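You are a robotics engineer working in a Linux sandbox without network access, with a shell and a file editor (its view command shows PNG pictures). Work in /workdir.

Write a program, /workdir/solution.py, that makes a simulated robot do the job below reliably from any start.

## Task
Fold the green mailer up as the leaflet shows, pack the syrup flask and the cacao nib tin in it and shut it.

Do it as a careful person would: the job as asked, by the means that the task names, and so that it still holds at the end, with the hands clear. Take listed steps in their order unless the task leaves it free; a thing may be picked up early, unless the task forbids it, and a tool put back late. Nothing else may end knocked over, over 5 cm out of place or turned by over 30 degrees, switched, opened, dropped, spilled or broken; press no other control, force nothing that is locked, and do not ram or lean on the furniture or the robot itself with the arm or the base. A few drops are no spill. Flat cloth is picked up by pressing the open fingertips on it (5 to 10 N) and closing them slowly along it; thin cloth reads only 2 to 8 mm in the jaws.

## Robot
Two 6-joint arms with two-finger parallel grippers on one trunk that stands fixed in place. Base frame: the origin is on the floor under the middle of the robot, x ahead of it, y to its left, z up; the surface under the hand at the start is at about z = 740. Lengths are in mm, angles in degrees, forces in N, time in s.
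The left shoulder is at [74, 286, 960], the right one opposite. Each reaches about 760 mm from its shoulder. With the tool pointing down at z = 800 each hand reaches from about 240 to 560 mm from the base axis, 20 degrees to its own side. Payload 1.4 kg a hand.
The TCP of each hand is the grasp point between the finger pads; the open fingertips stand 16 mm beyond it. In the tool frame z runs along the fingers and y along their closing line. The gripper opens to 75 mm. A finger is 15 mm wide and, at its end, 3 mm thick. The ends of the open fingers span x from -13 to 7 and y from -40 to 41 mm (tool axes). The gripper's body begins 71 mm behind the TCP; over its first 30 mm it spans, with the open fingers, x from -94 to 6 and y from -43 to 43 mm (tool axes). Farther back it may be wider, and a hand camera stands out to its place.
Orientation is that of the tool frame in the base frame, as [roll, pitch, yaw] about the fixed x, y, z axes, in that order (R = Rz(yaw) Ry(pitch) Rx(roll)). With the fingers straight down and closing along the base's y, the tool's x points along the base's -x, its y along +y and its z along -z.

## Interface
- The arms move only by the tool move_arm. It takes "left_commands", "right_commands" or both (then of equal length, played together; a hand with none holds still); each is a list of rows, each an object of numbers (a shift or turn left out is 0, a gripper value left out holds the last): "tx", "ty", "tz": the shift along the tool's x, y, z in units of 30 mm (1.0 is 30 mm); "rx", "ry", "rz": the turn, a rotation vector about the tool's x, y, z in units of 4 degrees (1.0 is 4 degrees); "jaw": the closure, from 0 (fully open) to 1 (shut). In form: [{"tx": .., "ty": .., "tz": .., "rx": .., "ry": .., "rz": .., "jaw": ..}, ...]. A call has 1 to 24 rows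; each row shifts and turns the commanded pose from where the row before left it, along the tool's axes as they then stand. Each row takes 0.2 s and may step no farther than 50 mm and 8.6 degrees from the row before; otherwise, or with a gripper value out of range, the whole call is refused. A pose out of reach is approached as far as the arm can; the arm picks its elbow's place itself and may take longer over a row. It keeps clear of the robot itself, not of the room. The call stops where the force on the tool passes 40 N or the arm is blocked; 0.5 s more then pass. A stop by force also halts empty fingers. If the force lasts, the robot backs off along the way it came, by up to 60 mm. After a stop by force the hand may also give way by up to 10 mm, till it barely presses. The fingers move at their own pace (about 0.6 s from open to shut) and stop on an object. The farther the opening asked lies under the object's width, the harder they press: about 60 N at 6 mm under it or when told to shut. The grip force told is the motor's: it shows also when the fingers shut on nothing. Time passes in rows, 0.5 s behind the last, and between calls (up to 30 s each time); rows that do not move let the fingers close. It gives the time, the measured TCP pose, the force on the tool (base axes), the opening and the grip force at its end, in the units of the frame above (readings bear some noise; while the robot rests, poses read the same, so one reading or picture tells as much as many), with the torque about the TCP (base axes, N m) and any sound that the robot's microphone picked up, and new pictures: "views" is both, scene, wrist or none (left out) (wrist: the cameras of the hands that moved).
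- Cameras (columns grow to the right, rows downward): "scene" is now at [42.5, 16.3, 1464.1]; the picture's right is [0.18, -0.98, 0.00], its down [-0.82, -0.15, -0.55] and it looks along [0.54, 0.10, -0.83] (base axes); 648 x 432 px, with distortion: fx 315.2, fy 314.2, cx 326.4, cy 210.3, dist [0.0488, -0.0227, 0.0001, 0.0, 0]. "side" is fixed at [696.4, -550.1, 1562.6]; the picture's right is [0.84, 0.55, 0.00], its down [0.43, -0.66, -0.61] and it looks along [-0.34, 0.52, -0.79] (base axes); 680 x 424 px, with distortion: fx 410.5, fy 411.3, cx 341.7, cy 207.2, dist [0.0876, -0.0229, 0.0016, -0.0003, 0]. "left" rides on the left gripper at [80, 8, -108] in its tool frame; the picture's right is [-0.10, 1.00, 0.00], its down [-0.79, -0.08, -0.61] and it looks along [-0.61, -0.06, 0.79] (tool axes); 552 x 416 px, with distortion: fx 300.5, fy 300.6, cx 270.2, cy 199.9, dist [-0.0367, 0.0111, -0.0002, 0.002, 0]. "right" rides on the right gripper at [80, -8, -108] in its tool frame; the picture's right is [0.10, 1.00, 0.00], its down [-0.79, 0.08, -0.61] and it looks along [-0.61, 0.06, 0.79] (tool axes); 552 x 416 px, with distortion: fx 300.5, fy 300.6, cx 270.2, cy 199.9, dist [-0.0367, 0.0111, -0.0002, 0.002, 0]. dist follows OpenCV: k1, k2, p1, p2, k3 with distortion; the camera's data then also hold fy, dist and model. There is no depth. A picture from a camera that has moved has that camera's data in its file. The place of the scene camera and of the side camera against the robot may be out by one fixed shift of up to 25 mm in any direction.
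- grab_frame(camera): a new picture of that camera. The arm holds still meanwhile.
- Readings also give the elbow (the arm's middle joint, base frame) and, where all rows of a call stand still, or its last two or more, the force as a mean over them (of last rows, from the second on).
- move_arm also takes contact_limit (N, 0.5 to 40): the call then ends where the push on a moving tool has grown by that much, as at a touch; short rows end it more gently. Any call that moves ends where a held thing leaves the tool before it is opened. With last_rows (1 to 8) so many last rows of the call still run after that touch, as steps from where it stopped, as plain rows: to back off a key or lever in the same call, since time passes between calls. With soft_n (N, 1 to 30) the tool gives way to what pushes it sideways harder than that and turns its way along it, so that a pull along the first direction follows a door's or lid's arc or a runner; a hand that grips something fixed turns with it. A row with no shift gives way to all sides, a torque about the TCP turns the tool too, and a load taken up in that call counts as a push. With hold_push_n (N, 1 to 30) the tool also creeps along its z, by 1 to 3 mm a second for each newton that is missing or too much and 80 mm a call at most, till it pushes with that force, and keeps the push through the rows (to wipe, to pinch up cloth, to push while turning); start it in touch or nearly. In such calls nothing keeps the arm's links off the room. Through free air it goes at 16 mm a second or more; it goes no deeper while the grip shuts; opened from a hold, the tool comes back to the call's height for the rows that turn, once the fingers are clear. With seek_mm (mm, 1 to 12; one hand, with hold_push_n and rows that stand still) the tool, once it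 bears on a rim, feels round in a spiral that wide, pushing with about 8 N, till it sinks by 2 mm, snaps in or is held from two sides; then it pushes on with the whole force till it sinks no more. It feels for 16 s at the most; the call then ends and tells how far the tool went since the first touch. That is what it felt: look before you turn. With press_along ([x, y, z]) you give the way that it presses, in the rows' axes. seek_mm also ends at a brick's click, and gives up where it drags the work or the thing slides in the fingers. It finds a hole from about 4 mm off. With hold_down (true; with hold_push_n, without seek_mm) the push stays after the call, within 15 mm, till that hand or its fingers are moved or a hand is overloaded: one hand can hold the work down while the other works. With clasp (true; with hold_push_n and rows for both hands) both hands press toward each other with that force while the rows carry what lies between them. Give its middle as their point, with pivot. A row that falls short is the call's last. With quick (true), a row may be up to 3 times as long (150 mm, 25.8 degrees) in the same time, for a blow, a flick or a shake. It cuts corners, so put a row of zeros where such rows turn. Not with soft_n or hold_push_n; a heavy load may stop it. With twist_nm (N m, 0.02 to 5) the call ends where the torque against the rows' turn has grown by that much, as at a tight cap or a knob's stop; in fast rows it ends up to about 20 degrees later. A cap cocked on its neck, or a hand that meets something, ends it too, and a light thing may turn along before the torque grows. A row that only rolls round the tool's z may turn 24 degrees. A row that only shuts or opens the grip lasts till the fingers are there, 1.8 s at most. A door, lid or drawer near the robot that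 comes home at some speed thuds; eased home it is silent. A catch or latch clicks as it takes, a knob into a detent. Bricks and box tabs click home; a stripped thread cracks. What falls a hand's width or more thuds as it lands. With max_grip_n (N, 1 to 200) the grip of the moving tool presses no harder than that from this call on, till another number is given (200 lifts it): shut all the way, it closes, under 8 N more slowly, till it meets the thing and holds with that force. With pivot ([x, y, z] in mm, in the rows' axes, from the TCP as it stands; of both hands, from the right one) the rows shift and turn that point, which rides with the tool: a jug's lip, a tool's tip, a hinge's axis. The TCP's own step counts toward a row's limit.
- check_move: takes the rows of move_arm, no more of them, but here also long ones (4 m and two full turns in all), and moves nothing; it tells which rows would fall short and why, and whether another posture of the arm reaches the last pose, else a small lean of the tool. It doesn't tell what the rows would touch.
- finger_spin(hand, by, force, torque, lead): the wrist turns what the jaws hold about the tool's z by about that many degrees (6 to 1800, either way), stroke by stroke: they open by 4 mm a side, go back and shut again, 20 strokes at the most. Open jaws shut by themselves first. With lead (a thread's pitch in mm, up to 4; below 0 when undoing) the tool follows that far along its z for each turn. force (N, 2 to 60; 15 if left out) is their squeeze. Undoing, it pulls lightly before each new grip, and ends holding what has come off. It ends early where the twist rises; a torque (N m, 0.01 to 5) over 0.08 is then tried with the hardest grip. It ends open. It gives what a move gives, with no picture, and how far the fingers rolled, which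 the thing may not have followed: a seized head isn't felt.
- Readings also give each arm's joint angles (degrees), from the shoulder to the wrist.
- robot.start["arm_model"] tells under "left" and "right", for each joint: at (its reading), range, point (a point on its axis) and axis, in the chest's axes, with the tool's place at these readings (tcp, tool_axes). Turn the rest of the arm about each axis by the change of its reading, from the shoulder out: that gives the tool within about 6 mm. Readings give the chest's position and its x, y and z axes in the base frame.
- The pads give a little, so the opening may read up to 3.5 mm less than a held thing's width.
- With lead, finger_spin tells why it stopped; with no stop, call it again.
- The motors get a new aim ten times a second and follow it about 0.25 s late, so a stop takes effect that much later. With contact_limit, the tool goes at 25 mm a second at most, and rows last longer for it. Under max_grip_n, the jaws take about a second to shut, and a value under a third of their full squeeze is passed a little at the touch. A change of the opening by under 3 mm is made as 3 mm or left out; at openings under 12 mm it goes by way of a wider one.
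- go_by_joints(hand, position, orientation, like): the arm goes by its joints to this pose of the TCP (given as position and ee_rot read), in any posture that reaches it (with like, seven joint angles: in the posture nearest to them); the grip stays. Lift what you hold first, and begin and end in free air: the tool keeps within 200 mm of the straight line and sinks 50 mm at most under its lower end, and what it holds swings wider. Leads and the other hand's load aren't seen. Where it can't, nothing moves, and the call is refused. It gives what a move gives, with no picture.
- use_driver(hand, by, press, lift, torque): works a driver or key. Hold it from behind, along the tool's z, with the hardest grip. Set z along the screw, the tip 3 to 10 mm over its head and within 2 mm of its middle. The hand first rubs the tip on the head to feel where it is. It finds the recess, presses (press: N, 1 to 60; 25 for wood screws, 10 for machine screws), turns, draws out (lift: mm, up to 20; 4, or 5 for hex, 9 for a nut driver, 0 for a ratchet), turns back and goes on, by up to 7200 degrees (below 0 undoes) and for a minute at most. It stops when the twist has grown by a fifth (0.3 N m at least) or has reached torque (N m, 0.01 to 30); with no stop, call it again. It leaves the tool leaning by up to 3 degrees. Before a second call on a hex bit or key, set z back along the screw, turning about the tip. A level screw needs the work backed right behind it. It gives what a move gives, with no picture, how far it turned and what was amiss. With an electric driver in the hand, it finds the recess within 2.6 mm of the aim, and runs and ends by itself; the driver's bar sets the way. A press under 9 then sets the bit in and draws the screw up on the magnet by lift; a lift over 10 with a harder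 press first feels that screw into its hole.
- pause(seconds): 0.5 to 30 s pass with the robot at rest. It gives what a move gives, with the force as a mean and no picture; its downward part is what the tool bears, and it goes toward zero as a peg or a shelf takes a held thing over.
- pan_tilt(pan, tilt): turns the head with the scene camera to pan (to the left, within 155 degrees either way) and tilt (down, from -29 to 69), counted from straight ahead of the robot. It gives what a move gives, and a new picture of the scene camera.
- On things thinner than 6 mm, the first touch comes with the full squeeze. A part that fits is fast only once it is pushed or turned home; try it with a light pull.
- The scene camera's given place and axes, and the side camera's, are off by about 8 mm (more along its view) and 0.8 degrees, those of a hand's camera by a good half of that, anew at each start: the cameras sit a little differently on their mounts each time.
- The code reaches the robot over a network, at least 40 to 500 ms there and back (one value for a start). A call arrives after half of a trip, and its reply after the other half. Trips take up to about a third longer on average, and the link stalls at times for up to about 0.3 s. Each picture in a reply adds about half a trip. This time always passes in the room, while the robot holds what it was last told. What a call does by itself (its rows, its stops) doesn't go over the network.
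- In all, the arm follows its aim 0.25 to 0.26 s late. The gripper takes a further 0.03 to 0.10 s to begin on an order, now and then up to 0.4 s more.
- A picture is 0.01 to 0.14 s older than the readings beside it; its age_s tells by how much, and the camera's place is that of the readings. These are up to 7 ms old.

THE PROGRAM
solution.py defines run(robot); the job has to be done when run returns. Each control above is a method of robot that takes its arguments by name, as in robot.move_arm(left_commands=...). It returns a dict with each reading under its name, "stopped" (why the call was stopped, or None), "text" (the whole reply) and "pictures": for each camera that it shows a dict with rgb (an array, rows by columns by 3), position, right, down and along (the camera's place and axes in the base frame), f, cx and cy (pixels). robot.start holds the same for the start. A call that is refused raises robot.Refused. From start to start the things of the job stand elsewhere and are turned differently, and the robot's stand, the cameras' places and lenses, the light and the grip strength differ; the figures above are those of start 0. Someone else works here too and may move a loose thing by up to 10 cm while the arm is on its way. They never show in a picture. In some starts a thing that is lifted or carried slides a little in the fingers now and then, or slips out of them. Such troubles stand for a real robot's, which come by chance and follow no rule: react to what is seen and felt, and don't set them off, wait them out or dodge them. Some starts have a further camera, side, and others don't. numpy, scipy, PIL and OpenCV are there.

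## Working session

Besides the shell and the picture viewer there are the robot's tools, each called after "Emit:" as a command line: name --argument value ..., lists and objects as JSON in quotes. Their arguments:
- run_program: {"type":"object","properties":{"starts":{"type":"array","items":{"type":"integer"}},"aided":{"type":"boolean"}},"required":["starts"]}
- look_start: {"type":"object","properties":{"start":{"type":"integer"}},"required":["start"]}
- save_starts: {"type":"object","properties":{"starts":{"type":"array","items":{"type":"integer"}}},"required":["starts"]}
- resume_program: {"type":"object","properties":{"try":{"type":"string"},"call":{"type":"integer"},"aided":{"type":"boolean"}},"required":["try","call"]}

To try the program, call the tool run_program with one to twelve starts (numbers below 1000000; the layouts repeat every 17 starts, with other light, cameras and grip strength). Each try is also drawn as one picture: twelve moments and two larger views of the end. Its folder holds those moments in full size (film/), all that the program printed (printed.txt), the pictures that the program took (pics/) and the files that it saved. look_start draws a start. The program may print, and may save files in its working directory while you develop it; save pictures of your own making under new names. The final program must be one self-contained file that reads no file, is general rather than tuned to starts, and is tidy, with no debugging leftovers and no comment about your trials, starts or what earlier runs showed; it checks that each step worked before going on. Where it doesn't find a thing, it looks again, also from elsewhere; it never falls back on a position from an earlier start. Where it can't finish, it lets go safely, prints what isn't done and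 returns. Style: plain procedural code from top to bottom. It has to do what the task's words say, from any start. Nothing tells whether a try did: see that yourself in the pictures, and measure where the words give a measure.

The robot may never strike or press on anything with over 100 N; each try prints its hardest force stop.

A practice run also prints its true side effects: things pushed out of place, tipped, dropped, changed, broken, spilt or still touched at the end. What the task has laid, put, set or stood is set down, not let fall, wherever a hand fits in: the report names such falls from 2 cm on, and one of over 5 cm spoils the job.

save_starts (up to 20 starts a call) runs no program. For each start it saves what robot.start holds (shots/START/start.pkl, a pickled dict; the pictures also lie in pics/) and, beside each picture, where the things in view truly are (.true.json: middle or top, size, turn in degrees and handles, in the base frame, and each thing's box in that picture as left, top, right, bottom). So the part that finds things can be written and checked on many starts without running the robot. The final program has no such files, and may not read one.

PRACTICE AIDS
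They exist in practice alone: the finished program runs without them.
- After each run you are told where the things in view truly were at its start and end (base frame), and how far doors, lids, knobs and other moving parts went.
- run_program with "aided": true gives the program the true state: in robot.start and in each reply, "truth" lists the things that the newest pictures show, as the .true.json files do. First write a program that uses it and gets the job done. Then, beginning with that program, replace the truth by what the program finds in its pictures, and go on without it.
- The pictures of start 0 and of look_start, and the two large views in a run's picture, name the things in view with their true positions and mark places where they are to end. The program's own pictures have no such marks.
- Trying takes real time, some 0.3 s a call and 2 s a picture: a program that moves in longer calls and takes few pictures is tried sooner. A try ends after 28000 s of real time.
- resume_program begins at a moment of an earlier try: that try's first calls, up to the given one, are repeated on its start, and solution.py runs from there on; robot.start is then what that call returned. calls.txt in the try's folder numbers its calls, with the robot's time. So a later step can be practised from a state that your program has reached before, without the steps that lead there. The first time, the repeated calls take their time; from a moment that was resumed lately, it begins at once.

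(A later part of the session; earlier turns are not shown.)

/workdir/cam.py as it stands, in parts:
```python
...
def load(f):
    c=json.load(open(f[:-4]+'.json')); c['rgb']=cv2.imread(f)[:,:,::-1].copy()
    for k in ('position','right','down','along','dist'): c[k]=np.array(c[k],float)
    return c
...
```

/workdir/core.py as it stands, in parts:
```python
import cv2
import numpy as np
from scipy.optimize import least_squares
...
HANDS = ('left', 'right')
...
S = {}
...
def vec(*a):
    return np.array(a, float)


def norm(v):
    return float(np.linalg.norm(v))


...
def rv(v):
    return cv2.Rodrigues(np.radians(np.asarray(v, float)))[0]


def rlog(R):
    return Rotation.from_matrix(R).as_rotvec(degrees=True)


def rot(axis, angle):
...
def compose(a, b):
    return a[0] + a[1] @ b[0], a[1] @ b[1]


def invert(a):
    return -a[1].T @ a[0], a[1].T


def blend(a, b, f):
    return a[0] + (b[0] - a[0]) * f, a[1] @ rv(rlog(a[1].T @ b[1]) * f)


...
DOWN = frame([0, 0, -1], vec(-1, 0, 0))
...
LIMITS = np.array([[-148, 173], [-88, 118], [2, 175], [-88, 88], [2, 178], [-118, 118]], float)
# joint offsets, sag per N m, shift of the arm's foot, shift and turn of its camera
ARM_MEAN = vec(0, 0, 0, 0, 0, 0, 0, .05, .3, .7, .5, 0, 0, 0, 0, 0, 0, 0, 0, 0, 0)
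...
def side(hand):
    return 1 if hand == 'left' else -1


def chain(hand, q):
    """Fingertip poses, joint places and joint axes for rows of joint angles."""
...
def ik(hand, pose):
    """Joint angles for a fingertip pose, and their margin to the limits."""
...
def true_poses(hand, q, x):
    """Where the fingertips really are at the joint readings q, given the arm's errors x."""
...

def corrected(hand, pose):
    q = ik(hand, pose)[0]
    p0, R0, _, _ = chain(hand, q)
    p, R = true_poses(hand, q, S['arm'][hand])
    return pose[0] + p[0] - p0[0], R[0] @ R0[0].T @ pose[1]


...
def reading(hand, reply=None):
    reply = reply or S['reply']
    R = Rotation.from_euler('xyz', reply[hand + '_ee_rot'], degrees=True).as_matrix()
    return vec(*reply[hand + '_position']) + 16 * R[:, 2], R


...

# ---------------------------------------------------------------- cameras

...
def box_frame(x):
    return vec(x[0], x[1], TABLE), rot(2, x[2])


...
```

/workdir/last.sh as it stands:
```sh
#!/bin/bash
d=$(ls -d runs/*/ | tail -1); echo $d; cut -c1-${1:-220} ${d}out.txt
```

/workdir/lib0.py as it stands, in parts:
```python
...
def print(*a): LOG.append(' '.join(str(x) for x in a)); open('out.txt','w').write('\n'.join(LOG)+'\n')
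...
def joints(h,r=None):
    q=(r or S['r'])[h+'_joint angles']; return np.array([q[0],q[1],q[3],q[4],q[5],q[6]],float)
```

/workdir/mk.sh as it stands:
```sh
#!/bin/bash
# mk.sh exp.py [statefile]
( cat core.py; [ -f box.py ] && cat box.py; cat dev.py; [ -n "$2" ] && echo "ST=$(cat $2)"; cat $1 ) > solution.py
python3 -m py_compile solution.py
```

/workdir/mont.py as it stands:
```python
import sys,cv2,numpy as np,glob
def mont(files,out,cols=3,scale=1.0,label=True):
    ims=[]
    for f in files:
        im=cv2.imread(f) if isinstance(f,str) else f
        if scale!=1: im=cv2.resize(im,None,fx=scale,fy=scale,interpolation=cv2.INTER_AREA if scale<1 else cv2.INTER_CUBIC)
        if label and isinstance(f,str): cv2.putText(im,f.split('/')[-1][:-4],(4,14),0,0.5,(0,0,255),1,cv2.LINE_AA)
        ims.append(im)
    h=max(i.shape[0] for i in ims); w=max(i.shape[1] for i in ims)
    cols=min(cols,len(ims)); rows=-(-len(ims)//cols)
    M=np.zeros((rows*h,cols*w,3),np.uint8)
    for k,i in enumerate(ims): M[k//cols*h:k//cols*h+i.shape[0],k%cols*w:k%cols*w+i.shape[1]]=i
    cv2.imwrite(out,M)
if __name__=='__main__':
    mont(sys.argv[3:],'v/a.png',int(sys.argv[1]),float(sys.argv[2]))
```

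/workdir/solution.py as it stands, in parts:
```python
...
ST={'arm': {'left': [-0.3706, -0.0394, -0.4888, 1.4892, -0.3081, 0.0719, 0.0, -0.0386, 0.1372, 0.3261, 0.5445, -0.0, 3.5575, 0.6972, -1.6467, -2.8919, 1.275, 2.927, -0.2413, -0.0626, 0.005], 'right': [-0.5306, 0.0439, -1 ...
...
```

```bash
cd /workdir && for r in 009 010 011 012; do echo == $r; cut -c1-170 runs/${r}_start1/out.txt; done; sed -n '/^def run/,$p' runs/012_start1/solution.py; python3 - <<'EOF'
import pickle,numpy as np
R=pickle.load(open('runs/016_start1/rec.pkl','rb'))
for n,k,c,o in R:
    if n!='move_arm': continue
    T={t['name']:t for t in o['truth']}
    print(o['t'],o['left_ft_force'],o['left_ft_torque'],o['left_joint angles'],T['green mailer front wall'].get('now'),T['green mailer front wall']['centre'],T['green mailer']['centre'],T['green mailer']['tilt'])
print(T['green mailer front wall'],T['green mailer'])
EOF
```

```text
== 009
touch t 47.4 | l tip [-52.2   2.4  10.4] aim [-50.  -0.  10.] F [ 0.2  0.6 -0.5] o 0.0 | box(377,31,741,-87,t0)
touch t 48.9 | l tip [-51.9   2.7   7.9] aim [-50.  -0.   6.] F [-0.9 -0.1  1. ] o 0.0 | box(377,31,741,-87,t0)
touch t 50.3 | l tip [-51.9   2.3   5.1] aim [-50.  -0.   3.] F [-0.5 -0.4  0.5] o 0.0 | box(377,31,741,-87,t0)
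touch t 51.7 | l tip [-51.9   2.3   4.9] aim [-50.  -0.  -0.] F [-1.   0.2  1.7] o 0.0 | box(377,31,741,-87,t0)
touch t 53.1 | l tip [-51.8   2.2   4.6] aim [-50.  -0.  -3.] F [-0.6  0.2  3.7] o 0.0 | box(377,31,741,-87,t0)
touch t 54.5 | l tip [-52.    2.5   4.3] aim [-50.  -0.  -6.] F [-0.9 -0.7  5.4] o 0.0 | box(377,31,741,-87,t0)
touch t 55.9 | l tip [-51.9   2.4   4. ] aim [-50.  -0. -10.] F [-1.2 -0.   7.3] o 0.0 | box(377,31,741,-87,t0)
touch t 62.1 | l tip [-129.4 -149.9    9.9] aim [-130. -150.   10.] F [-0.5 -0.2  0.5] o 0.0 | box(377,31,741,-87,t0)
touch t 63.5 | l tip [-128.9 -149.6    5.9] aim [-130. -150.    6.] F [-0.3 -0.1  0.2] o 0.0 | box(377,31,741,-87,t0)
touch t 64.9 | l tip [-128.9 -149.8    2.2] aim [-130. -150.    3.] F [ 0.4 -0.2  0.1] o 0.0 | box(377,31,741,-87,t0)
touch t 66.2 | l tip [-128.7 -149.9    0.8] aim [-130. -150.   -0.] F [ 0.2 -0.4  3.3] o 0.0 | box(377,31,741,-87,t0)
touch t 67.7 | l tip [-128.7 -149.9    0.6] aim [-130. -150.   -3.] F [-0.3 -0.6  7.3] o 0.0 | box(377,31,741,-87,t0)
touch t 69.0 | l tip [-129.  -149.6    0.4] aim [-130. -150.   -6.] F [-0.1 -0.8  9.4] o 0.0 | box(377,31,741,-87,t0)
touch t 70.4 | l tip [-129.1 -149.9    0.2] aim [-130. -150.  -10.] F [-0.7 -1.1 14.4] o 0.0 | box(377,31,741,-87,t0)
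touch t 75.2 | l tip [-29.8  -0.1   9. ] aim [-30.  -0.  10.] F [-0.  -0.9  0.4] o 0.0 | box(377,31,741,-87,t0)
touch t 76.6 | l tip [-29.8  -0.2   7.3] aim [-30.  -0.   6.] F [-0.3 -1.1  2. ] o 0.0 | box(377,31,741,-87,t0)
touch t 78.0 | l tip [-29.7  -0.3   7.2] aim [-30.  -0.   3.] F [-1.3 -1.   3.2] o 0.0 | box(377,31,741,-87,t0)
touch t 79.4 | l tip [-29.5  -0.3   6.9] aim [-30.  -0.  -0.] F [-0.9 -1.8  5.3] o 0.0 | box(377,31,741,-87,t0)
touch t 80.8 | l tip [-29.4  -0.2   6.6] aim [-30.  -0.  -3.] F [-2.1 -2.3  7. ] o 0.0 | box(377,31,741,-87,t0)
touch t 82.2 | l tip [-29.4  -0.2   6.4] aim [-30.  -0.  -6.] F [-2.7 -3.4 10.3] o 0.0 | box(377,31,741,-87,t0)
touch t 83.6 | l tip [-28.5  -0.9   6. ] aim [-30.  -0. -10.] F [-4.1 -1.5 12.4] o 0.0 | box(377,31,741,-87,t0)
touch t 92.8 | r tip [51.   3.5 11.4] aim [50. -0. 10.] F [-0.7  0.9  0.2] o 0.0 | box(377,31,741,-87,t0)
touch t 94.2 | r tip [51.2  3.5  8.7] aim [50. -0.  6.] F [-0.2 -0.9  1. ] o 0.0 | box(377,31,741,-87,t0)
touch t 95.5 | r tip [51.4  3.   5.8] aim [50. -0.  3.] F [ 0.4 -0.1  1.3] o 0.0 | box(377,31,741,-87,t0)
touch t 97.0 | r tip [51.4  3.5  4. ] aim [50. -0. -0.] F [0.2 0.2 2.1] o 0.0 | box(377,31,741,-87,t0)
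touch t 98.3 | r tip [51.2  3.4  3.8] aim [50. -0. -3.] F [0.7 0.4 2. ] o 0.0 | box(377,31,741,-87,t0)
touch t 99.7 | r tip [51.2  3.4  3.5] aim [50. -0. -6.] F [ 0.5 -0.3  4.2] o 0.0 | box(377,31,741,-87,t0)
touch t 101.1 | r tip [51.4  3.4  3.3] aim [ 50.  -0. -10.] F [ 1.9 -0.6  4.6] o 0.0 | box(377,31,741,-87,t0)
touch t 107.3 | r tip [ 129.8 -149.    10.9] aim [ 130. -150.   10.] F [0.3 0.1 0.4] o 0.0 | box(377,31,741,-87,t0)
touch t 108.7 | r tip [ 128.9 -148.6    7. ] aim [ 130. -150.    6.] F [-0.1  0.5  0.6] o 0.0 | box(377,31,741,-87,t0)
touch t 110.1 | r tip [ 129.3 -149.     4.1] aim [ 130. -150.    3.] F [-0.9  0.6 -0.2] o 0.0 | box(377,31,741,-87,t0)
touch t 111.5 | r tip [ 129.  -149.3    2. ] aim [ 130. -150.   -0.] F [-0.1  0.6  3.2] o 0.0 | box(377,31,741,-87,t0)
touch t 112.9 | r tip [ 129.1 -149.     1.7] aim [ 130. -150.   -3.] F [ 0.9 -0.   4.1] o 0.0 | box(377,31,741,-87,t0)
touch t 114.3 | r tip [ 128.8 -149.2    1.5] aim [ 130. -150.   -6.] F [1.3 0.1 6.9] o 0.0 | box(377,31,741,-87,t0)
touch t 115.7 | r tip [ 129.3 -148.8    1. ] aim [ 130. -150.  -10.] F [ 0.1 -1.1 11.6] o 0.0 | box(377,31,741,-87,t0)
touch t 120.4 | r tip [28.9 -0.6 11.8] aim [30. -0. 10.] F [-0.1 -1.4  1. ] o 0.0 | box(377,31,741,-87,t0)
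touch t 121.8 | r tip [29.6 -0.8  7.8] aim [30. -0.  6.] F [-0.2 -0.7  0.1] o 0.0 | box(377,31,741,-87,t0)
touch t 123.2 | r tip [29.5 -0.8  7. ] aim [30. -0.  3.] F [ 0.7 -1.4  2.3] o 0.0 | box(377,31,741,-87,t0)
touch t 124.6 | r tip [29.5 -0.9  6.9] aim [30. -0. -0.] F [ 0.4 -2.6  3.2] o 0.0 | box(377,31,741,-87,t0)
touch t 126.0 | r tip [29.7 -0.6  6.4] aim [30. -0. -3.] F [ 1.8 -2.6  5.5] o 0.0 | box(377,31,741,-87,t0)
touch t 127.4 | r tip [29.5 -0.6  6.1] aim [30. -0. -6.] F [ 1.7 -2.1  7.6] o 0.0 | box(377,31,741,-87,t0)
touch t 128.8 | r tip [28.9 -0.7  6.1] aim [ 30.  -0. -10.] F [ 1.8 -3.6  7.3] o 0.0 | box(378,31,741,-87,t0)
== 010
hold t 48.7 | r tip [60.9 23.4  5.2] aim [60. 20. -8.] F [ 1.9 -1.3  5.3] o 0.0 | box(377,31,741,-87,t0)
down t 50.4 | l tip [ -49.1 -134.8    2.9] aim [ -50. -135.   -1.] F [-0.9 -1.5  8.3] o 0.0 | box(377,31,741,-87,t0)
edge t 52.0 | l tip [ -50.6 -132.9    2.4] aim [ -50.  -121.1   -1. ] F [-0.8 -5.3  7.7] o 0.0 | box(377,31,741,-87,t0)
8 t 53.3 | l tip [ -51.8 -126.8    5.4] aim [ -50.  -120.5    9. ] F [-0.5 -0.9 -1.1] o 0.0 | box(377,31,741,-87,t0)
20 t 54.9 | l tip [ -49.8 -121.    19.4] aim [ -50.  -117.2   22.1] F [-0.4 -0.4 -0.6] o 0.0 | box(377,31,741,-87,t0)
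35 t 56.2 | l tip [ -50.2 -111.3   33.2] aim [ -50.  -108.6   36.5] F [ 0.2 -0.2 -1.4] o 0.0 | box(377,31,741,-87,t0)
50 t 57.8 | l tip [-51.8 -97.4  44.6] aim [-50.  -95.5  46.4] F [ 0.1  0.7 -1.4] o 0.0 | box(377,31,741,-87,t0)
70 t 59.4 | l tip [-48.7 -76.7  54.5] aim [-50.  -76.3  54.5] F [-0.5 -0.8  0.3] o 0.0 | box(377,31,741,-87,t0)
90 t 61.0 | l tip [-49.3 -56.6  56.1] aim [-50.  -56.5  56. ] F [-1.3 -0.5 -0.1] o 0.0 | box(377,31,741,-87,t0)
60 t 62.5 | l tip [-49.6 -84.7  46.5] aim [-50.  -84.5  48.5] F [2.1 0.3 1.2] o 0.0 | box(377,31,741,-87,t0)
30 t 63.9 | l tip [ -49.5 -104.4   28.8] aim [ -50. -105.   28.] F [-0.9  1.   0.9] o 0.0 | box(377,31,741,-87,t0)
20 t 64.9 | l tip [ -49.3 -110.2   19.9] aim [ -50.  -109.1   19.2] F [-0.2  1.3 -0.1] o 0.0 | box(377,31,741,-87,t0)
60 t 66.5 | l tip [-51.7 -85.9  45.6] aim [-50.  -84.5  48.5] F [ 1.  -0.2 -0.9] o 0.0 | box(377,31,741,-87,t0)
90 t 67.9 | l tip [-50.  -56.9  56.5] aim [-50.  -56.5  56. ] F [-0.2 -0.3  0.3] o 0.0 | box(377,31,741,-87,t0)
120 t 69.3 | l tip [-51.7 -29.4  49. ] aim [-50.  -28.5  48.5] F [ 0.2 -1.9  0. ] o 0.0 | box(377,31,741,-87,t0)
90 t 70.7 | l tip [-49.4 -55.5  54.2] aim [-50.  -56.5  56. ] F [-0.5  1.  -0.6] o 0.0 | box(377,31,741,-87,t0)
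60 t 72.1 | l tip [-50.9 -85.2  47.1] aim [-50.  -84.5  48.5] F [-0.1  0.9 -0.2] o 0.0 | box(377,31,741,-87,t0)
40 t 73.3 | l tip [-49.2 -99.6  36.8] aim [-50.  -99.4  36. ] F [ 0.6  1.9 -1.1] o 0.0 | box(377,31,741,-87,t0)
wait t 84.0 | box(377,31,741,-87,t0)
== 011
hold t 48.9 | r tip [60.8 22.6  4.9] aim [ 60.  20. -12.] F [ 1.3 -1.9  7.4] o 0.0 | box(377,31,741,-87,t0)
down t 50.5 | l tip [ -48.9 -133.1    2.4] aim [ -50. -133.   -0.] F [-1.1 -0.8  5.3] o 0.0 | box(377,31,741,-87,t0)
edge t 52.3 | l tip [ -51.  -126.3    2.5] aim [ -50.  -118.1    2.4] F [-0.  -3.7  3.8] o 0.0 | box(378,31,741,-87,t0)
8 t 53.7 | l tip [ -51.2 -123.3    7.3] aim [ -50.  -117.5   11. ] F [-0.1 -0.5 -0.3] o 0.0 | box(379,32,741,-88,t0)
20 t 55.2 | l tip [ -50.4 -117.8   20.5] aim [ -50.  -114.4   23.5] F [-0.  -0.7  0.1] o 0.0 | box(379,32,741,-88,t0)
35 t 56.6 | l tip [ -50.5 -110.1   34.1] aim [ -50.  -107.    37.8] F [-0.3 -0.3 -1. ] o 0.0 | box(379,32,741,-88,t0)
50 t 58.2 | l tip [-50.9 -96.5  45.1] aim [-50.  -94.2  47.3] F [-0.6  1.4 -0.1] o 0.0 | box(379,32,741,-88,t0)
70 t 59.8 | l tip [-48.9 -75.8  55.8] aim [-50.  -75.7  55. ] F [ 1.4 -0.3 -0.4] o 0.0 | box(379,32,741,-88,t0)
90 t 61.4 | l tip [-50.5 -56.8  55.7] aim [-50.  -56.5  56.4] F [-0.6 -2.9  0.1] o 0.0 | box(379,32,741,-88,t0)
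== 012
hold t 49.1 | r tip [-19.5  80.    3.9] aim [-20.  75. -22.] F [ 4.9 -5.1  8. ] o 74.9 | box(377,31,741,-87,t0)
TRY 90 0 12 14
down t 54.0 | l tip [ -23.2 -136.9    2.8] aim [ -25. -137.    2.] F [-0.9 -0.4  0.6] o 0.0 | box(377,31,741,-87,t0)
edge t 56.4 | l tip [ -24.8 -125.4    3. ] aim [ -25.  -113.     2.8] F [-0.2 -2.9  1.3] o 0.0 | box(378,32,742,-87,t0)
4 t 57.8 | l tip [ -24.7 -125.5    3.4] aim [ -25.  -113.     6.8] F [ 0.3 -2.2 -0.9] o 0.0 | box(378,32,741,-87,t0)
8 t 59.1 | l tip [ -25.9 -124.3    4.9] aim [ -25.  -113.    10.8] F [ 0.6 -1.5 -0.8] o 0.0 | box(379,32,742,-87,t0) fw=1
14 t 60.8 | l tip [ -24.4 -116.8   13.3] aim [ -25.  -113.    16.8] F [ 1.  -0.5  0.2] o 0.0 | box(379,33,741,-87,t0) fw=1
off t 61.7 | r tip [-22.3  80.5   4.5] aim [-20.  75. -22.] F [ 0.7 -0.2  7.9] o 74.9 | box(379,33,741,-87,t0) fw=1
TRY 90 0 20 14
down t 64.5 | l tip [ -22.6 -138.     3.2] aim [ -25. -137.    2.] F [ 0.8 -0.2  1.3] o 0.0 | box(379,33,741,-87,t0) fw=1
edge t 67.0 | l tip [ -24.2 -124.4    2.7] aim [ -25.  -113.     3.2] F [-1.4 -4.4  4.7] o 0.0 | box(379,33,741,-87,t0) fw=1
4 t 68.4 | l tip [ -24.2 -124.3    3. ] aim [ -25.  -113.     7.2] F [-0.2 -1.9  1.2] o 0.0 | box(379,33,741,-87,t0) fw=1
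8 t 69.8 | l tip [ -24.3 -123.9    4. ] aim [ -25.  -113.    11.2] F [ 0.1 -2.3 -1.1] o 0.0 | box(379,33,742,-87,t0) fw=1
14 t 71.4 | l tip [ -24.9 -123.7    9. ] aim [ -25.  -113.    17.2] F [ 0.3 -1.2 -2.5] o 0.0 | box(379,33,742,-87,t1) bw=0 fw=4
off t 72.4 | r tip [-22.6  80.9   4.5] aim [-20.  75. -22.] F [ 2.  -0.6  7.3] o 74.9 | box(379,33,741,-87,t0) fw=0
TRY 90 0 0 14
down t 75.4 | l tip [ -23.3 -134.2    2.8] aim [ -25. -137.    2.] F [ 0.4 -0.8  2.1] o 0.0 | box(379,33,741,-87,t0) fw=0
edge t 77.8 | l tip [ -25.  -124.2    2.6] aim [ -25.  -113.     2.8] F [ 0.2 -2.5  1.2] o 0.0 | box(380,33,742,-87,t0) fw=0
4 t 79.2 | l tip [ -25.4 -124.     3.3] aim [ -25.  -113.     6.8] F [-0.8 -1.7 -1.2] o 0.0 | box(380,33,742,-87,t0) fw=0
8 t 80.6 | l tip [ -25.9 -123.5    4.3] aim [ -25.  -113.    10.8] F [-0.1 -2.2 -0.6] o 0.0 | box(380,34,742,-87,t0) fw=1
14 t 82.2 | l tip [ -28.3 -119.9    9.2] aim [ -25.  -113.    16.8] F [ 0.5 -1.3 -0.7] o 0.0 | box(381,34,741,-87,t0) fw=1
off t 83.1 | r tip [-23.5  82.3   4.7] aim [-20.  75. -22.] F [ 0.5 -0.3  7.9] o 74.9 | box(381,34,741,-87,t0) fw=1
TRY 90 0 20 22
down t 86.3 | l tip [ -23.4 -136.     2.9] aim [ -25. -137.    2.] F [ 0.  -1.3  5.2] o 0.0 | box(381,34,741,-87,t0) fw=1
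edge t 88.9 | l tip [ -25.6 -121.4    2.7] aim [ -25.  -105.     2.9] F [-0.1 -5.1  8.8] o 0.0 | box(381,34,742,-88,t0) fw=0
4 t 90.3 | l tip [ -25.6 -121.3    3.1] aim [ -25.  -105.     6.9] F [-0.1 -4.9  1.9] o 0.0 | box(381,34,742,-88,t0) fw=0
8 t 91.7 | l tip [ -25.9 -120.5    3.4] aim [ -25.  -105.    10.9] F [ 0.2 -3.   0.9] o 0.0 | box(382,34,741,-88,t0) fw=0
14 t 93.3 | l tip [ -26.1 -120.4    4.2] aim [ -25.  -105.    16.9] F [-0.3 -3.3 -0.8] o 0.0 | box(382,35,742,-88,t0) fw=1
off t 94.5 | r tip [-24.3  83.4   4.7] aim [-20.  75. -22.] F [ 2.  -1.1  6.8] o 74.9 | box(382,35,741,-88,t0) fw=1
TRY 45 0 15 16
down t 98.0 | l tip [ -23.2 -134.8   22.4] aim [ -23.2 -134.8   22.4] F [0.6 0.5 0.1] o 0.0 | box(382,35,741,-88,t0) fw=1 left hand out of reach, approached as far as the
edge t 100.4 | l tip [ -25.7 -112.3   21.8] aim [ -25.  -111.    22.4] F [-0.9 -1.7  0.9] o 0.0 | box(382,35,741,-88,t0) fw=1
4 t 101.8 | l tip [ -27.  -112.3   22.9] aim [ -25.  -111.    26.4] F [ 0.4 -0.2  0. ] o 0.0 | box(382,35,741,-88,t0) fw=1
8 t 103.2 | l tip [ -27.8 -112.4   26.2] aim [ -25.  -111.    30.4] F [ 0.1 -1.2  0.2] o 0.0 | box(382,35,741,-88,t0) fw=1
14 t 104.8 | l tip [ -27.1 -111.5   31. ] aim [ -25.  -111.    36.4] F [-0.  -0.3  0.7] o 0.0 | box(382,35,741,-88,t0) fw=1
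off t 105.8 | r tip [-24.4  83.4   4.7] aim [-20.  75. -22.] F [ 1.9 -0.2  7.6] o 74.9 | box(382,35,741,-88,t0) fw=1
TRY 60 25 0 16
down t 108.2 | l tip [ -25.2 -138.8   23.6] aim [ -25.2 -138.8   23.6] F [ 0.9 -0.5 -0.3] o 0.0 | box(382,35,741,-88,t0) fw=1 left hand out of reach, approached as far as
edge t 109.2 | l tip [ -25.2 -138.8   23.5] aim [ -25.2 -138.8   23.5] F [ 0.6 -0.1 -0.3] o 0.0 | box(382,35,741,-88,t0) fw=1 left hand out of reach, approached as far as
4 t 113.1 | l tip [ -25.3 -138.8   23.5] aim [ -25.  -111.    27.6] F [0.3 0.6 0. ] o 0.0 | box(382,35,741,-88,t0) fw=1
8 t 114.5 | l tip [ -25.9 -139.6   26.7] aim [ -25.  -111.    31.6] F [ 0.4 -0.1 -0.8] o 0.0 | box(382,35,741,-88,t0) fw=1
14 t 116.1 | l tip [ -25.  -139.7   32.4] aim [ -25.  -111.    37.6] F [-0.1 -0.1 -0.4] o 0.0 | box(382,35,741,-88,t0) fw=1
off t 117.0 | r tip [-24.4  83.5   4.7] aim [-20.  75. -22.] F [ 1.8 -1.4  7.1] o 74.9 | box(382,35,741,-88,t0) fw=1 left hand out of reach, approached as far as the arm 
def run(robot):
    restore(robot,ST); snap('scene')
    Rr=ori('right',90,20,0)
    move('right',W((-20,75,50),Rr),gap=75)
    move('right',W((-20,75,-22),Rr),step=15); show('hold','right')
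    for yaw,out,back,push in [(90,0,12,14),(90,0,20,14),(90,0,0,14),(90,0,20,22),(45,0,15,16),(60,25,0,16)]:
        Rl=ori('left',yaw,out,back); log('TRY',yaw,out,back,push)
        move('left',W((-25,-137,30),Rl))
        move('left',W((-25,-137,2),Rl),step=10,rest=1)
        z0=local(tip('left'))[0][2]; show('down','left')
        y=-127+push
        move('left',W((-25,-137,z0),Rl),W((-25,y,z0),Rl),step=4); show('edge','left')
        for z in (4,8,14):
            move('left',W((-25,y,z0+z),Rl),step=2); show(str(z),'left')
        move('left',W((-25,-140,25),Rl)); show('off','right')
47.7 [-1.1, 3.3, -0.1] [-0.02, 0.06, 0.02] [57.4, 14.6, 0.0, 129.3, 18.3, 99.1, -30.7] 0.0 [287.0, 26.0, 741.0] [377.0, 31.0, 741.0] 0
49.4 [-0.5, 1.0, 0.0] [0.02, 0.0, -0.02] [57.5, 14.7, 0.0, 129.3, 18.2, 99.0, -30.7] 0.0 [287.0, 27.0, 742.0] [377.0, 32.0, 741.0] 0
51.4 [-1.0, 1.3, 8.4] [0.0, 0.37, 0.02] [57.7, 23.3, 0.0, 132.1, 6.3, 99.1, -30.7] 0.0 [287.0, 27.0, 742.0] [377.0, 32.0, 741.0] 0
53.6 [-4.0, 0.9, 4.3] [-0.01, 0.18, 0.0] [54.4, 24.7, 0.0, 129.5, 8.7, 96.2, -33.6] 0.0 [288.0, 28.0, 741.0] [378.0, 32.0, 741.0] 0
56.5 [-1.5, 1.2, -0.1] [-0.04, -0.05, -0.05] [53.7, 22.0, 0.0, 127.7, 12.6, 97.2, -34.7] 1.2 [288.0, 28.0, 742.0] [379.0, 32.0, 741.0] 0
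58.5 [-0.5, 0.1, -0.7] [-0.04, 0.0, 0.03] [51.1, 20.0, 0.0, 123.5, 17.9, 97.0, -37.0] 1.2 [288.0, 28.0, 742.0] [379.0, 33.0, 741.0] 0
60.1 [1.4, -1.0, -1.4] [-0.05, 0.03, 0.0] [55.5, 15.6, 0.0, 126.3, 19.7, 98.4, -32.9] 1.2 [288.0, 28.0, 742.0] [379.0, 33.0, 741.0] 0
{'name': 'green mailer front wall', 'centre': [288.0, 28.0, 742.0], 'moves': 'turns', 'axis': [-0.05, 1.0, 0.0], 'pivot': [322.0, 30.0, 741.0], 'now': 1.2, 'shut_open': [90.0, 0.0]} {'name': 'green mailer', 'centre': [379.0, 33.0, 741.0], 'size': [186.0, 113.0, 3.0], 'yaw': -87.0, 'tilt': 0, 'foot_top_z': [740.0, 743.0]}
```

```bash
cd /workdir && cat > t.py <<'EOF'
import pickle,numpy as np,sys
from core import *
np.set_printoptions(precision=2,suppress=True,linewidth=200)
R=pickle.load(open('runs/016_start1/rec.pkl','rb'))
for n,k,c,o in R:
    if n!='move_arm': continue
    for h in HANDS:
        pose=reading(h,o); q=ik(h,pose)[0]; qc=ik(h,c[h])[0]
        p,Rr,O,A=chain(h,q); tcp=np.array(o[h+'_position'])
        F=np.array(o[h+'_ft_force']); M=np.array(o[h+'_ft_torque'])
        tau=np.array([A[0,j]@(np.cross((tcp-O[0,j])/1000,F)+M) for j in range(6)])
        print(o['t'],h[0],'dq',qc-q,'tau',tau,'k',-tau/np.radians(qc-q+1e-9))
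EOF
python3 t.py
```

```text
47.7 l dq [ 0.36  0.49 -0.43 -0.35  0.2  -0.12] tau [-0.45  0.52  1.38  0.81  0.13  0.07] k [ 72.2  -61.35 183.83 132.22 -36.65  32.31]
47.7 r dq [ 0.26  0.15 -0.15 -0.02 -0.26 -0.11] tau [-0.11  0.43  1.15  0.74  0.05  0.13] k [  24.65 -167.6   438.56 1777.94    9.91   70.73]
49.4 l dq [ 0.28  0.4  -0.37 -0.34  0.18 -0.2 ] tau [-0.07  0.18  0.46  0.28  0.04 -0.01] k [ 14.67 -25.14  71.92  47.19 -12.64  -2.06]
49.4 r dq [ 0.5   4.01  1.01 -4.48  0.6  -0.27] tau [-0.77 -5.63 -1.43  0.87 -0.39  0.15] k [88.21 80.4  80.87 11.08 36.93 31.72]
51.4 l dq [ 0.    0.59  0.21 -0.49  0.12 -0.22] tau [-0.05 -2.   -0.73  0.26  0.1   0.01] k [729.67 193.94 202.59  30.8  -44.72   3.9 ]
51.4 r dq [ 0.54  3.99  1.1  -4.66  0.67 -0.19] tau [-0.62 -5.11 -1.65  0.51 -0.3   0.15] k [65.6  73.3  85.98  6.27 25.58 45.3 ]
53.6 l dq [-0.67  0.52 -0.52 -1.52  1.84 -1.1 ] tau [ 0.76 -0.63  0.58  0.67 -0.38  0.15] k [64.62 69.64 63.97 25.34 11.74  8.02]
53.6 r dq [ 0.57  4.    1.06 -4.38  0.76 -0.36] tau [-0.74 -4.55 -1.25  0.68 -0.26  0.21] k [73.64 65.23 67.52  8.83 19.77 32.46]
56.5 l dq [-0.44 -0.36 -0.42 -0.24  0.77 -0.45] tau [ 0.13  0.29  0.73  0.38 -0.06  0.02] k [ 17.    45.33 100.51  89.47   4.4    2.07]
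56.5 r dq [ 0.54  4.    1.04 -4.26  0.68 -0.61] tau [-0.68 -4.81 -1.47  0.59 -0.35  0.15] k [72.55 68.81 80.75  7.93 29.37 14.41]
58.5 l dq [-0.12 -0.39 -0.15  0.1   0.26 -0.42] tau [ 0.06  0.26  0.29  0.09 -0.09  0.07] k [ 30.08  37.04 107.12 -51.91  20.44   9.41]
58.5 r dq [ 0.61  3.96  1.12 -4.35  0.84 -0.53] tau [-0.82 -5.22 -1.6   0.59 -0.3   0.2 ] k [77.79 75.67 82.    7.75 20.47 21.34]
60.1 l dq [ 0.18 -0.53  0.21  0.37  0.16  0.06] tau [-0.11  0.19 -0.32 -0.35 -0.04 -0.02] k [36.91 20.5  88.35 53.96 15.74 15.65]
60.1 r dq [ 0.59  3.95  1.13 -4.35  0.84 -0.54] tau [-0.66 -5.33 -1.64  0.59 -0.34  0.14] k [64.15 77.39 82.68  7.8  23.38 14.26]
```

```bash
cd /workdir && for d in runs/005_start1 runs/006_start1 runs/006_start12 runs/007_start1 runs/008_start1; do echo $d; tail -1 $d/calls.txt | cut -c1-100; ls -l --time-style=full-iso $d | awk '{print $7,$9}' | cut -c1-8,19- | tr '\n' ' '; echo; ls -l --time-style=full-iso $d/pics | awk '{print $7}' | cut -c1-8 | sed -n '2p;$p'; done; cat runs/016_start1/calls.txt | cut -c1-150 | tail -12; python3 -c "import mujoco" 
```

```text
runs/005_start1
4 10.8 s move_arm
  00:00:00 calls.txt 09:50:32 film 00:00:00 film.png 09:50:21 log.pkl 09:50:21 out.txt 09:50:21 pics 09:49:53 printed.txt 09:49:52 solution.py 
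00:00:00
00:00:00
runs/006_start1
54 141.3 s move_arm
  00:00:00 calls.txt 09:57:46 film 00:00:00 film.png 09:57:30 log.pkl 09:57:20 out.txt 09:57:20 pics 09:51:56 printed.txt 09:51:56 solution.py 
00:00:00
00:00:00
runs/006_start12
54 146.8 s move_arm
  00:00:00 calls.txt 09:57:53 film 00:00:00 film.png 09:57:37 log.pkl 09:57:24 out.txt 09:57:24 pics 09:51:56 printed.txt 09:51:56 solution.py 
00:00:00
00:00:00
runs/007_start1
17 44.9 s grab_frame
  10:05:50 cal.state 00:00:00 calls.txt 10:06:02 film 00:00:00 film.png 10:05:46 out.txt 10:05:50 pics 10:05:50 printed.txt 10:03:57 solution.py 
00:00:00
00:00:00
runs/008_start1
19 49.6 s move_arm
  10:08:44 cal.state 00:00:00 calls.txt 10:09:03 film 00:00:00 film.png 10:08:52 out.txt 10:08:44 pics 10:08:52 printed.txt 10:07:02 solution.py 
00:00:00
00:00:00
14 36.2 s move_arm
15 39.5 s move_arm
16 43.4 s move_arm
17 43.7 s grab_frame
18 44.2 s check_move
19 47.7 s move_arm
20 49.4 s move_arm
21 51.4 s move_arm
22 53.6 s move_arm
23 56.5 s move_arm
24 58.5 s move_arm
25 60.1 s move_arm
```

```bash
cd /workdir
python3 - <<'EOF'
s=open('/workdir/core.py').read()
a=s.index("def corrected(hand, pose):"); b=s.index("# ---------------------------------------------------------------- cameras")
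new='''def corrected(hand, pose, bend=0):
    """The true pose at a pose as read; bend is a further turn of the joints."""
    q = ik(hand, pose)[0]
    p0, R0, _, _ = chain(hand, q)
    p, R = true_poses(hand, q + bend, S['arm'][hand])
    return pose[0] + p[0] - p0[0], R[0] @ R0[0].T @ pose[1]


def commanded(hand, spot):
    """What to command so that the soft arm gets to the spot and pushes there as the spot says."""
    pose = spot.p - spot.R @ spot.point, spot.R
    guess = pose[0], rv(rlog(pose[1]))
    for _ in range(4):
        p, R = corrected(hand, guess)
        guess = guess[0] + pose[0] - p, guess[1] @ rv(rlog(R.T @ pose[1]))
    q = ik(hand, guess)[0]
    p0, R0, O, A = chain(hand, q)
    torque = (np.cross(spot.p - O[0], spot.push) * A[0]).sum(1) / 1000
    p, R, _, _ = chain(hand, q + torque * (np.degrees(1 / STIFFNESS) + S['arm'][hand][6:12]))
    return guess[0] + p[0] - p0[0], R[0] @ R0[0].T @ guess[1]


def reading(hand, reply=None):
    reply = reply or S['reply']
    R = Rotation.from_euler('xyz', reply[hand + '_ee_rot'], degrees=True).as_matrix()
    return vec(*reply[hand + '_position']) + 16 * R[:, 2], R


def tip(hand):
    """The true pose of the fingertips, with what the load bends beyond the motors."""
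    pose = reading(hand)
    torque = STIFFNESS * np.radians(ik(hand, pose)[0] - ik(hand, S['command'][hand])[0])
    return corrected(hand, pose, torque * S['arm'][hand][6:12])


def here(hand):
    """The spot where the hand's working point is."""
    p, R = tip(hand)
    point = S['aim'][hand].point
    return Spot(p + R @ point, R, np.zeros(3), point)


def force(hand):
    return vec(*S['reply'][hand + '_ft_force'])


def rest_at_reading(hand):
    S['command'][hand] = reading(hand)
    S['aim'][hand] = here(hand)


def begin(robot):
    S.update(robot=robot, reply=robot.start, arm={h: ARM_MEAN.copy() for h in HANDS}, command={})
    S['aim'] = {h: Spot(None, None, None, np.zeros(3)) for h in HANDS}
    for h in HANDS:
        rest_at_reading(h)


def between(a, b, f):
    return Spot(*blend(a, b, f), a.push + (b.push - a.push) * f, a.point + (b.point - a.point) * f)


def rows_for(hand, spots):
    rows, (p, R) = [], S['command'][hand]
    for spot in spots:
        q, Q = commanded(hand, spot)
        step = np.r_[R.T @ (q - 16 * Q[:, 2] - p + 16 * R[:, 2]) / 30, rlog(R.T @ Q) / 4]
        rows.append(dict(zip(('tx', 'ty', 'tz', 'rx', 'ry', 'rz'), step.tolist())))
        p, R = q, Q
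    return rows, (p, R)


def move(step=35.0, gap=None, rest=0, **options):
    """Take one hand or both through lists of spots, in step; False if the call ended early."""
    paths = {h: options.pop(h) for h in HANDS if h in options}
    paths = {h: [S['aim'][h]] + (path if isinstance(path, list) else [path]) for h, path in paths.items()}
    legs = max(len(path) for path in paths.values())
    spots = {h: [] for h in paths}
    for k in range(1, legs):
        ends = {h: (path + path[-1:] * legs)[k - 1:k + 1] for h, path in paths.items()}
        n = 1
        for h, (a, b) in ends.items():
            c, d = commanded(h, a), commanded(h, b)
            n = max(n, norm(b.p - a.p) / step, norm(d[0] - c[0]) / max(step, 15), norm(rlog(c[1].T @ d[1])) / 7)
        for h, (a, b) in ends.items():
            spots[h] += [between(a, b, f) for f in np.linspace(0, 1, int(np.ceil(n)) + 1)[1:]]
    spots = {h: path + path[-1:] * rest for h, path in spots.items()}
    count = max(len(path) for path in spots.values())
    for first in range(0, count, 24):
        arguments = {k: v for k, v in options.items() if k != 'views' or first + 24 >= count}
        for h, path in spots.items():
            rows, S['command'][h] = rows_for(h, path[first:first + 24])
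            opening = gap.get(h) if isinstance(gap, dict) else gap
            if opening is not None:
                rows[0]['jaw'] = float(np.clip(1 - opening / 75, 0, 1))
            arguments[h + '_commands'], S['aim'][h] = rows, path[first:first + 24][-1]
        S['reply'] = reply = S['robot'].move_arm(**arguments)
        if reply['stopped'] or 'as far as the arm can' in reply['text']:
            for h in paths:
                rest_at_reading(h)
            return False
    return True


'''
s=s[:a]+new+s[b:]
s=s.replace("import cv2\n","from collections import namedtuple\n\nimport cv2\n",1)
s=s.replace("# joint offsets, sag per","STIFFNESS = vec(80, 80, 80, 10, 10, 10)\n# place and turn of a working point of the hand, the force that it exerts, and that point from the fingertips\nSpot = namedtuple('Spot', 'p R push point')\n# joint offsets, sag per")
open('/workdir/core.py','w').write(s)
EOF
cat > dev.py <<'EOF'

import pickle,time
T0=time.time()
np.set_printoptions(precision=1, suppress=True, linewidth=200)
LOG=[]
def log(*a):
    LOG.append(' '.join(str(x) for x in a)); open('out.txt','w').write('\n'.join(LOG)+'\n')
def local(pose): return compose(invert(box_frame(S['place'])),pose)
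def ori(h,yaw=0,out=0,back=0):
    s=side(h); return rv([back,-s*out,0])@rot(2,90-s*yaw)@DOWN
def at(p,R,push=(0,0,0),point=(0,0,0)):
    B=box_frame(S['place']); return Spot(B[0]+B[1]@vec(*p),B[1]@R,B[1]@vec(*push),vec(*point))
def show(tag,*hands):
    r=S['reply']
    extra=[l for l in r['text'].split('\n') if not l.startswith(('t:','left_','right_','chest','head','left joints','right joints'))]
    log(tag,'t',r['t'],*[f"| {h[0]} {local(here(h))[0]} lag {local(S['aim'][h])[0]-local(here(h))[0]} F {box_frame(S['place'])[1].T@force(h)} o {r[h+'_opening']:.0f}" for h in hands],'|',angles(),*[e[-110:] for e in extra])
def angles():
    T=S['reply'].get('truth',[]); o=[]
    for t in T:
        if 'now' in t and abs(t['now'])>1.5: o.append(''.join(w[0] for w in t['name'].split()[2:])+'=%.0f'%t['now'])
    for t in T:
        if t['name']=='green mailer': o.append('box(%d,%d,%d,%d,t%d)'%(*t['centre'],t['yaw'],t['tilt']))
    return ' '.join(sorted(o))
def ang(n):
    for t in S['reply'].get('truth',[]):
        if 'now' in t and ''.join(w[0] for w in t['name'].split()[2:])==n: return t['now']
def snap(*cams):
    for c in cams:
        r=S['robot'].grab_frame(camera=c); S['reply']={**S['reply'],**{k:r[k] for k in ('truth','pictures') if k in r}}
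def plain(x):
    if isinstance(x,np.ndarray): return np.round(x,6).tolist()
    if isinstance(x,dict): return {k:plain(v) for k,v in x.items()}
    if isinstance(x,(list,tuple)): return [plain(v) for v in x]
    if isinstance(x,np.generic): return x.item()
    return x
def mark(name):
    open(name+'.state','w').write(repr(plain({k:S[k] for k in ('arm','place','command','aim','mount') if k in S}))); log('MARK',name,'t',S['reply']['t'],'calls',len(REC))
REC=[]
class Spy:
    def __init__(s,r): s.r=r; s.start=r.start
    def __getattr__(s,n):
        f=getattr(s.r,n)
        def g(**k):
            o=f(**k)
            REC.append((n,{a:b for a,b in k.items() if 'commands' not in a},dict(S['command']),{a:b for a,b in o.items() if a!='pictures'}))
            pickle.dump(REC,open('rec.pkl','wb'))
            return o
        return g
def restore(robot,st):
    begin(Spy(robot)); S['arm']={h:np.array(v) for h,v in st['arm'].items()}; S['place']=np.array(st['place'])
    P=lambda v:(np.array(v[0]),Rotation.from_matrix(v[1]).as_matrix())
    S['command']={h:P(v) for h,v in st['command'].items()}
    if 'mount' in st: S['mount']={h:P(v) for h,v in st['mount'].items()}
    for h in HANDS:
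        S['aim'][h]=Spot(*P(st['aim'][h]),np.array(st['aim'][h][2]),np.array(st['aim'][h][3])) if 'aim' in st else Spot(*corrected(h,S['command'][h]),np.zeros(3),np.zeros(3))
def truth_place(r):
    d={t['name']:t for t in r['truth']}; P=lambda n:np.array(d['green mailer '+n]['centre'][:2])
    v=sum(P('right '+n)-P('left '+n) for n in('inner wall','wall top','outer wall','front ear','back ear') if 'green mailer right '+n in d and 'green mailer left '+n in d)
    return vec(*d['green mailer']['centre'][:2],np.degrees(np.arctan2(v[1],v[0])))
def park(h): return Spot(vec(280,330*side(h),940),DOWN,np.zeros(3),np.zeros(3))
class Stop(Exception): pass
def go(tag=None,**k):
    hands=[h for h in HANDS if h in k]; ok=move(**k)
    if tag or not ok: show(tag or 'FAIL',*hands)
    if not ok: raise Stop
def run(robot):
    try: main(robot)
    except Stop: log('stopped')
EOF
cat > e1.py <<'EOF'
def main(robot):
    restore(robot,ST); snap('scene')
    h='left'; R=ori(h,90,5,14); off=vec(0,37.5,0); x=-35
    if (R@off)[1]>0: off=-off
    Rr=ori('right',90,28,0); H=lambda z,F=(0,0,0): at((72,8,z),Rr,F)
    def P(r,a,z=0,N=0,T=0):
        u=vec(0,-np.cos(np.radians(a)),np.sin(np.radians(a))); t=vec(0,u[2],-u[1])
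        return at(vec(x,-56.5,z)+r*u,R,-N*u+T*t,off)
    go(left=P(78,0,50),right=H(50),gap=75)
    go('hold',right=[H(4),H(4,(0,0,-20))],left=[P(78,0,10),P(78,0,2)],step=15)
    go('down',left=P(78,0,2,0,-1.5),rest=1)
    z0=local(here(h))[0][2]
    go('near',left=P(67,0,z0,1,-.3),step=4)
    go('edge',left=P(68,0,z0,6,0),right=H(4,(0,-4,-20)))
    go('6',left=[P(68,a,z0,6,t) for a,t in ((0,1),(3,1.5),(6,1.5))],step=3)
    go('20',left=[P(68,a,z0,6,2) for a in (10,15,20)],step=4)
    go('50',left=[P(68,a,z0,6,2) for a in range(25,55,5)],step=6)
    go('unload',left=P(68,50,z0,0,0),right=H(4,(0,0,-20)))
    go('off',left=P(95,45,4),step=10)
    if ang('fw')<10: return
    R=ori(h,90,15,20); off=vec(0,0,0)
    go(left=P(100,50),gap=0,step=15); go(left=[P(75,15),P(50,15)],step=10)
    for a in (70,90,110,130):
        go(str(a),left=P(48,a,0,0,2),step=8)
        go('  back',left=P(48,a-55,0),step=15)
    S['reply']=robot.pause(seconds=2); show('wait'); snap('side')
EOF
./mk.sh e1.py runs/008_start1/cal.state
```

```text
(no output)
```

Emit:
resume_program --try "runs/008_start1" --call 16 --aided true

```text
start 1: the program ran to its end; ended at 63 s after 11 calls; force stops 0; side effects: kit box is still touched; picture: runs/017_start1/film.png
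truly, at the start (base frame, mm): green mailer middle [377.0, 31.0, 741.0], turned -87.0 degrees; syrup flask middle [363.0, 335.0, 751.0], turned 62.0 degrees; green mailer inside top [381.0, 31.0, 743.0], turned -87.0 degrees; cacao nib tin middle [369.0, -333.0, 750.0], turned 85.0 degrees; green mailer left outer wall middle [370.0, 159.0, 741.0], turned to -0.0 degrees (shut 90.0, open 0.0); green mailer left wall top middle [368.0, 197.0, 741.0], turned to 0.0 degrees (shut 90.0, open 0.0); green mailer right front ear middle [294.0, -89.0, 741.0], turned to -0.0 degrees (shut 90.0, open 0.0); green mailer left inner wall middle [366.0, 234.0, 741.0], turned to 0.0 degrees (shut 90.0, open 0.0); green mailer right outer wall middle [384.0, -97.0, 741.0], turned to -0.0 degrees (shut 90.0, open 0.0); green mailer right wall top middle [386.0, -134.0, 741.0], turned to 0.0 degrees (shut 90.0, open 0.0); green mailer left front ear middle [281.0, 141.0, 741.0], turned to -0.0 degrees (shut 90.0, open 0.0); green mailer right inner wall middle [388.0, -172.0, 741.0], turned to 0.0 degrees (shut 90.0, open 0.0); green mailer left back ear middle [460.0, 151.0, 741.0], turned to 0.0 degrees (shut 90.0, open 0.0); green mailer front wall middle [287.0, 26.0, 741.0], turned to 0.0 degrees (shut 90.0, open 0.0); green mailer right back ear middle [473.0, -79.0, 741.0], turned to 0.0 degrees (shut 90.0, open 0.0); green mailer back wall middle [468.0, 36.0, 741.0], turned to -0.0 degrees (shut 90.0, open 0.0)
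truly, at the end (base frame, mm): green mailer middle [378.0, 31.0, 741.0], turned -88.0 degrees; syrup flask middle [363.0, 335.0, 751.0], turned 62.0 degrees; green mailer inside top [382.0, 31.0, 743.0], turned -88.0 degrees; cacao nib tin middle [369.0, -333.0, 750.0], turned 85.0 degrees; green mailer right outer wall middle [383.0, -97.0, 742.0], turned to 0.0 degrees (shut 90.0, open 0.0); green mailer right wall top middle [385.0, -135.0, 742.0], turned to -0.0 degrees (shut 90.0, open 0.0); green mailer right back ear middle [472.0, -80.0, 741.0], turned to 0.0 degrees (shut 90.0, open 0.0); green mailer front wall middle [287.0, 27.0, 742.0], turned to 0.8 degrees (shut 90.0, open 0.0); green mailer right front ear middle [293.0, -88.0, 742.0], turned to 0.0 degrees (shut 90.0, open 0.0); green mailer back wall middle [469.0, 35.0, 741.0], turned to 0.0 degrees (shut 90.0, open 0.0); green mailer left front ear middle [284.0, 142.0, 742.0], turned to 0.0 degrees (shut 90.0, open 0.0); green mailer right inner wall middle [386.0, -172.0, 742.0], turned to -0.0 degrees (shut 90.0, open 0.0); green mailer left outer wall middle [373.0, 159.0, 742.0], turned to 0.0 degrees (shut 90.0, open 0.0); green mailer right lid wing middle [563.0, -69.0, 742.0], turned to 0.0 degrees (shut 90.0, open 0.0); green mailer left wall top middle [371.0, 197.0, 742.0], turned to 0.0 degrees (shut 90.0, open 0.0); green mailer lid middle [558.0, 39.0, 742.0], turned to -0.0 degrees (shut 90.0, open 0.0)
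truly, parts that move: green mailer left outer wall turns from 90 (shut) to 0 (open) degrees: -0 at the start, -0 to -0 on the way, 0 at the end; green mailer left wall top turns from 90 (shut) to 0 (open) degrees: 0 at the start, 0 to 0 on the way, 0 at the end; green mailer right front ear turns from 90 (shut) to 0 (open) degrees: -0 at the start, -0 to -0 on the way, 0 at the end; green mailer left inner wall turns from 90 (shut) to 0 (open) degrees: 0 at the start, 0 to 0 on the way, -0 at the end; green mailer right outer wall turns from 90 (shut) to 0 (open) degrees: -0 at the start, -0 to -0 on the way, 0 at the end; green mailer right wall top turns from 90 (shut) to 0 (open) degrees: 0 at the start, 0 to 0 on the way, -0 at the end; green mailer left front ear turns from 90 (shut) to 0 (open) degrees: -0 at the start, -0 to -0 on the way, 0 at the end; green mailer right inner wall turns from 90 (shut) to 0 (open) degrees: 0 at the start, 0 to 0 on the way, -0 at the end
```

```bash
cd /workdir; ./last.sh 300
```

```text
runs/017_start1/
hold t 51.0 | l [ -34.8 -132.4    3.3] lag [-0.2 -2.1 -1.3] F [-1.3 -0.2  2.7] o 75 | r [69.1 16.2  7.9] lag [ 2.9 -8.2 -3.9] F [-0.6  5.7 19. ] o 74 | box(377,31,741,-87,t0)
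down t 52.1 | l [ -34.4 -132.7    3.2] lag [-0.6 -1.8 -1.2] F [0.7 0.7 5.1] o 75 | box(377,31,741,-87,t0)
near t 53.6 | l [ -38.9 -128.4    2.8] lag [3.9 4.9 0.5] F [-1.3 -3.5  1.7] o 75 | box(377,31,741,-87,t0)
edge t 54.8 | l [ -42.7 -125.3    3.4] lag [ 7.7  0.8 -0.2] F [ 0.5 -5.9 -2.5] o 75 | r [66.1 18.   9.5] lag [  5.9 -10.   -5.5] F [-1.3  7.8 18.5] o 74 | box(377,31,741,-87,t0)
6 t 56.6 | l [ -42.7 -125.3    4.9] lag [7.7 1.2 5.5] F [ 0.2 -5.6 -5.6] o 75 | box(378,31,741,-87,t0)
20 t 58.6 | l [ -48.7 -123.9   17.4] lag [13.7  3.5  9.1] F [-1.1 -7.6 -5.3] o 74 | box(378,31,741,-87,t0)
50 t 60.7 | l [ -57.8 -126.7   36.7] lag [22.8 26.4 18.6] F [-1.  -9.  -6.7] o 74 | box(378,31,742,-88,t0)
unload t 61.9 | l [ -51.5 -130.1   45. ] lag [16.5 29.8 10.4] F [-2.3 -5.4 -0.8] o 75 | r [68.9 16.7  8. ] lag [ 3.1 -8.7 -4. ] F [ 0.5  0.4 20.2] o 74 | box(378,31,741,-88,t0)
off t 63.3 | l [ -34.4 -122.3   70. ] lag [-0.6 -1.3  1.1] F [ 0.1  0.2 -0.1] o 75 | box(378,31,741,-88,t0)
```

```bash
cd /workdir && ls runs/017_start1/film; python3 mont.py 3 0.7 $(ls runs/017_start1/film/*.png | tail -6)
```

```text
00_40s.png
01_40s.png
02_44s.png
03_44s.png
04_51s.png
05_51s.png
06_57s.png
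07_57s.png
08_62s.png
09_62s.png
10_63s.png
11_63s.png
```

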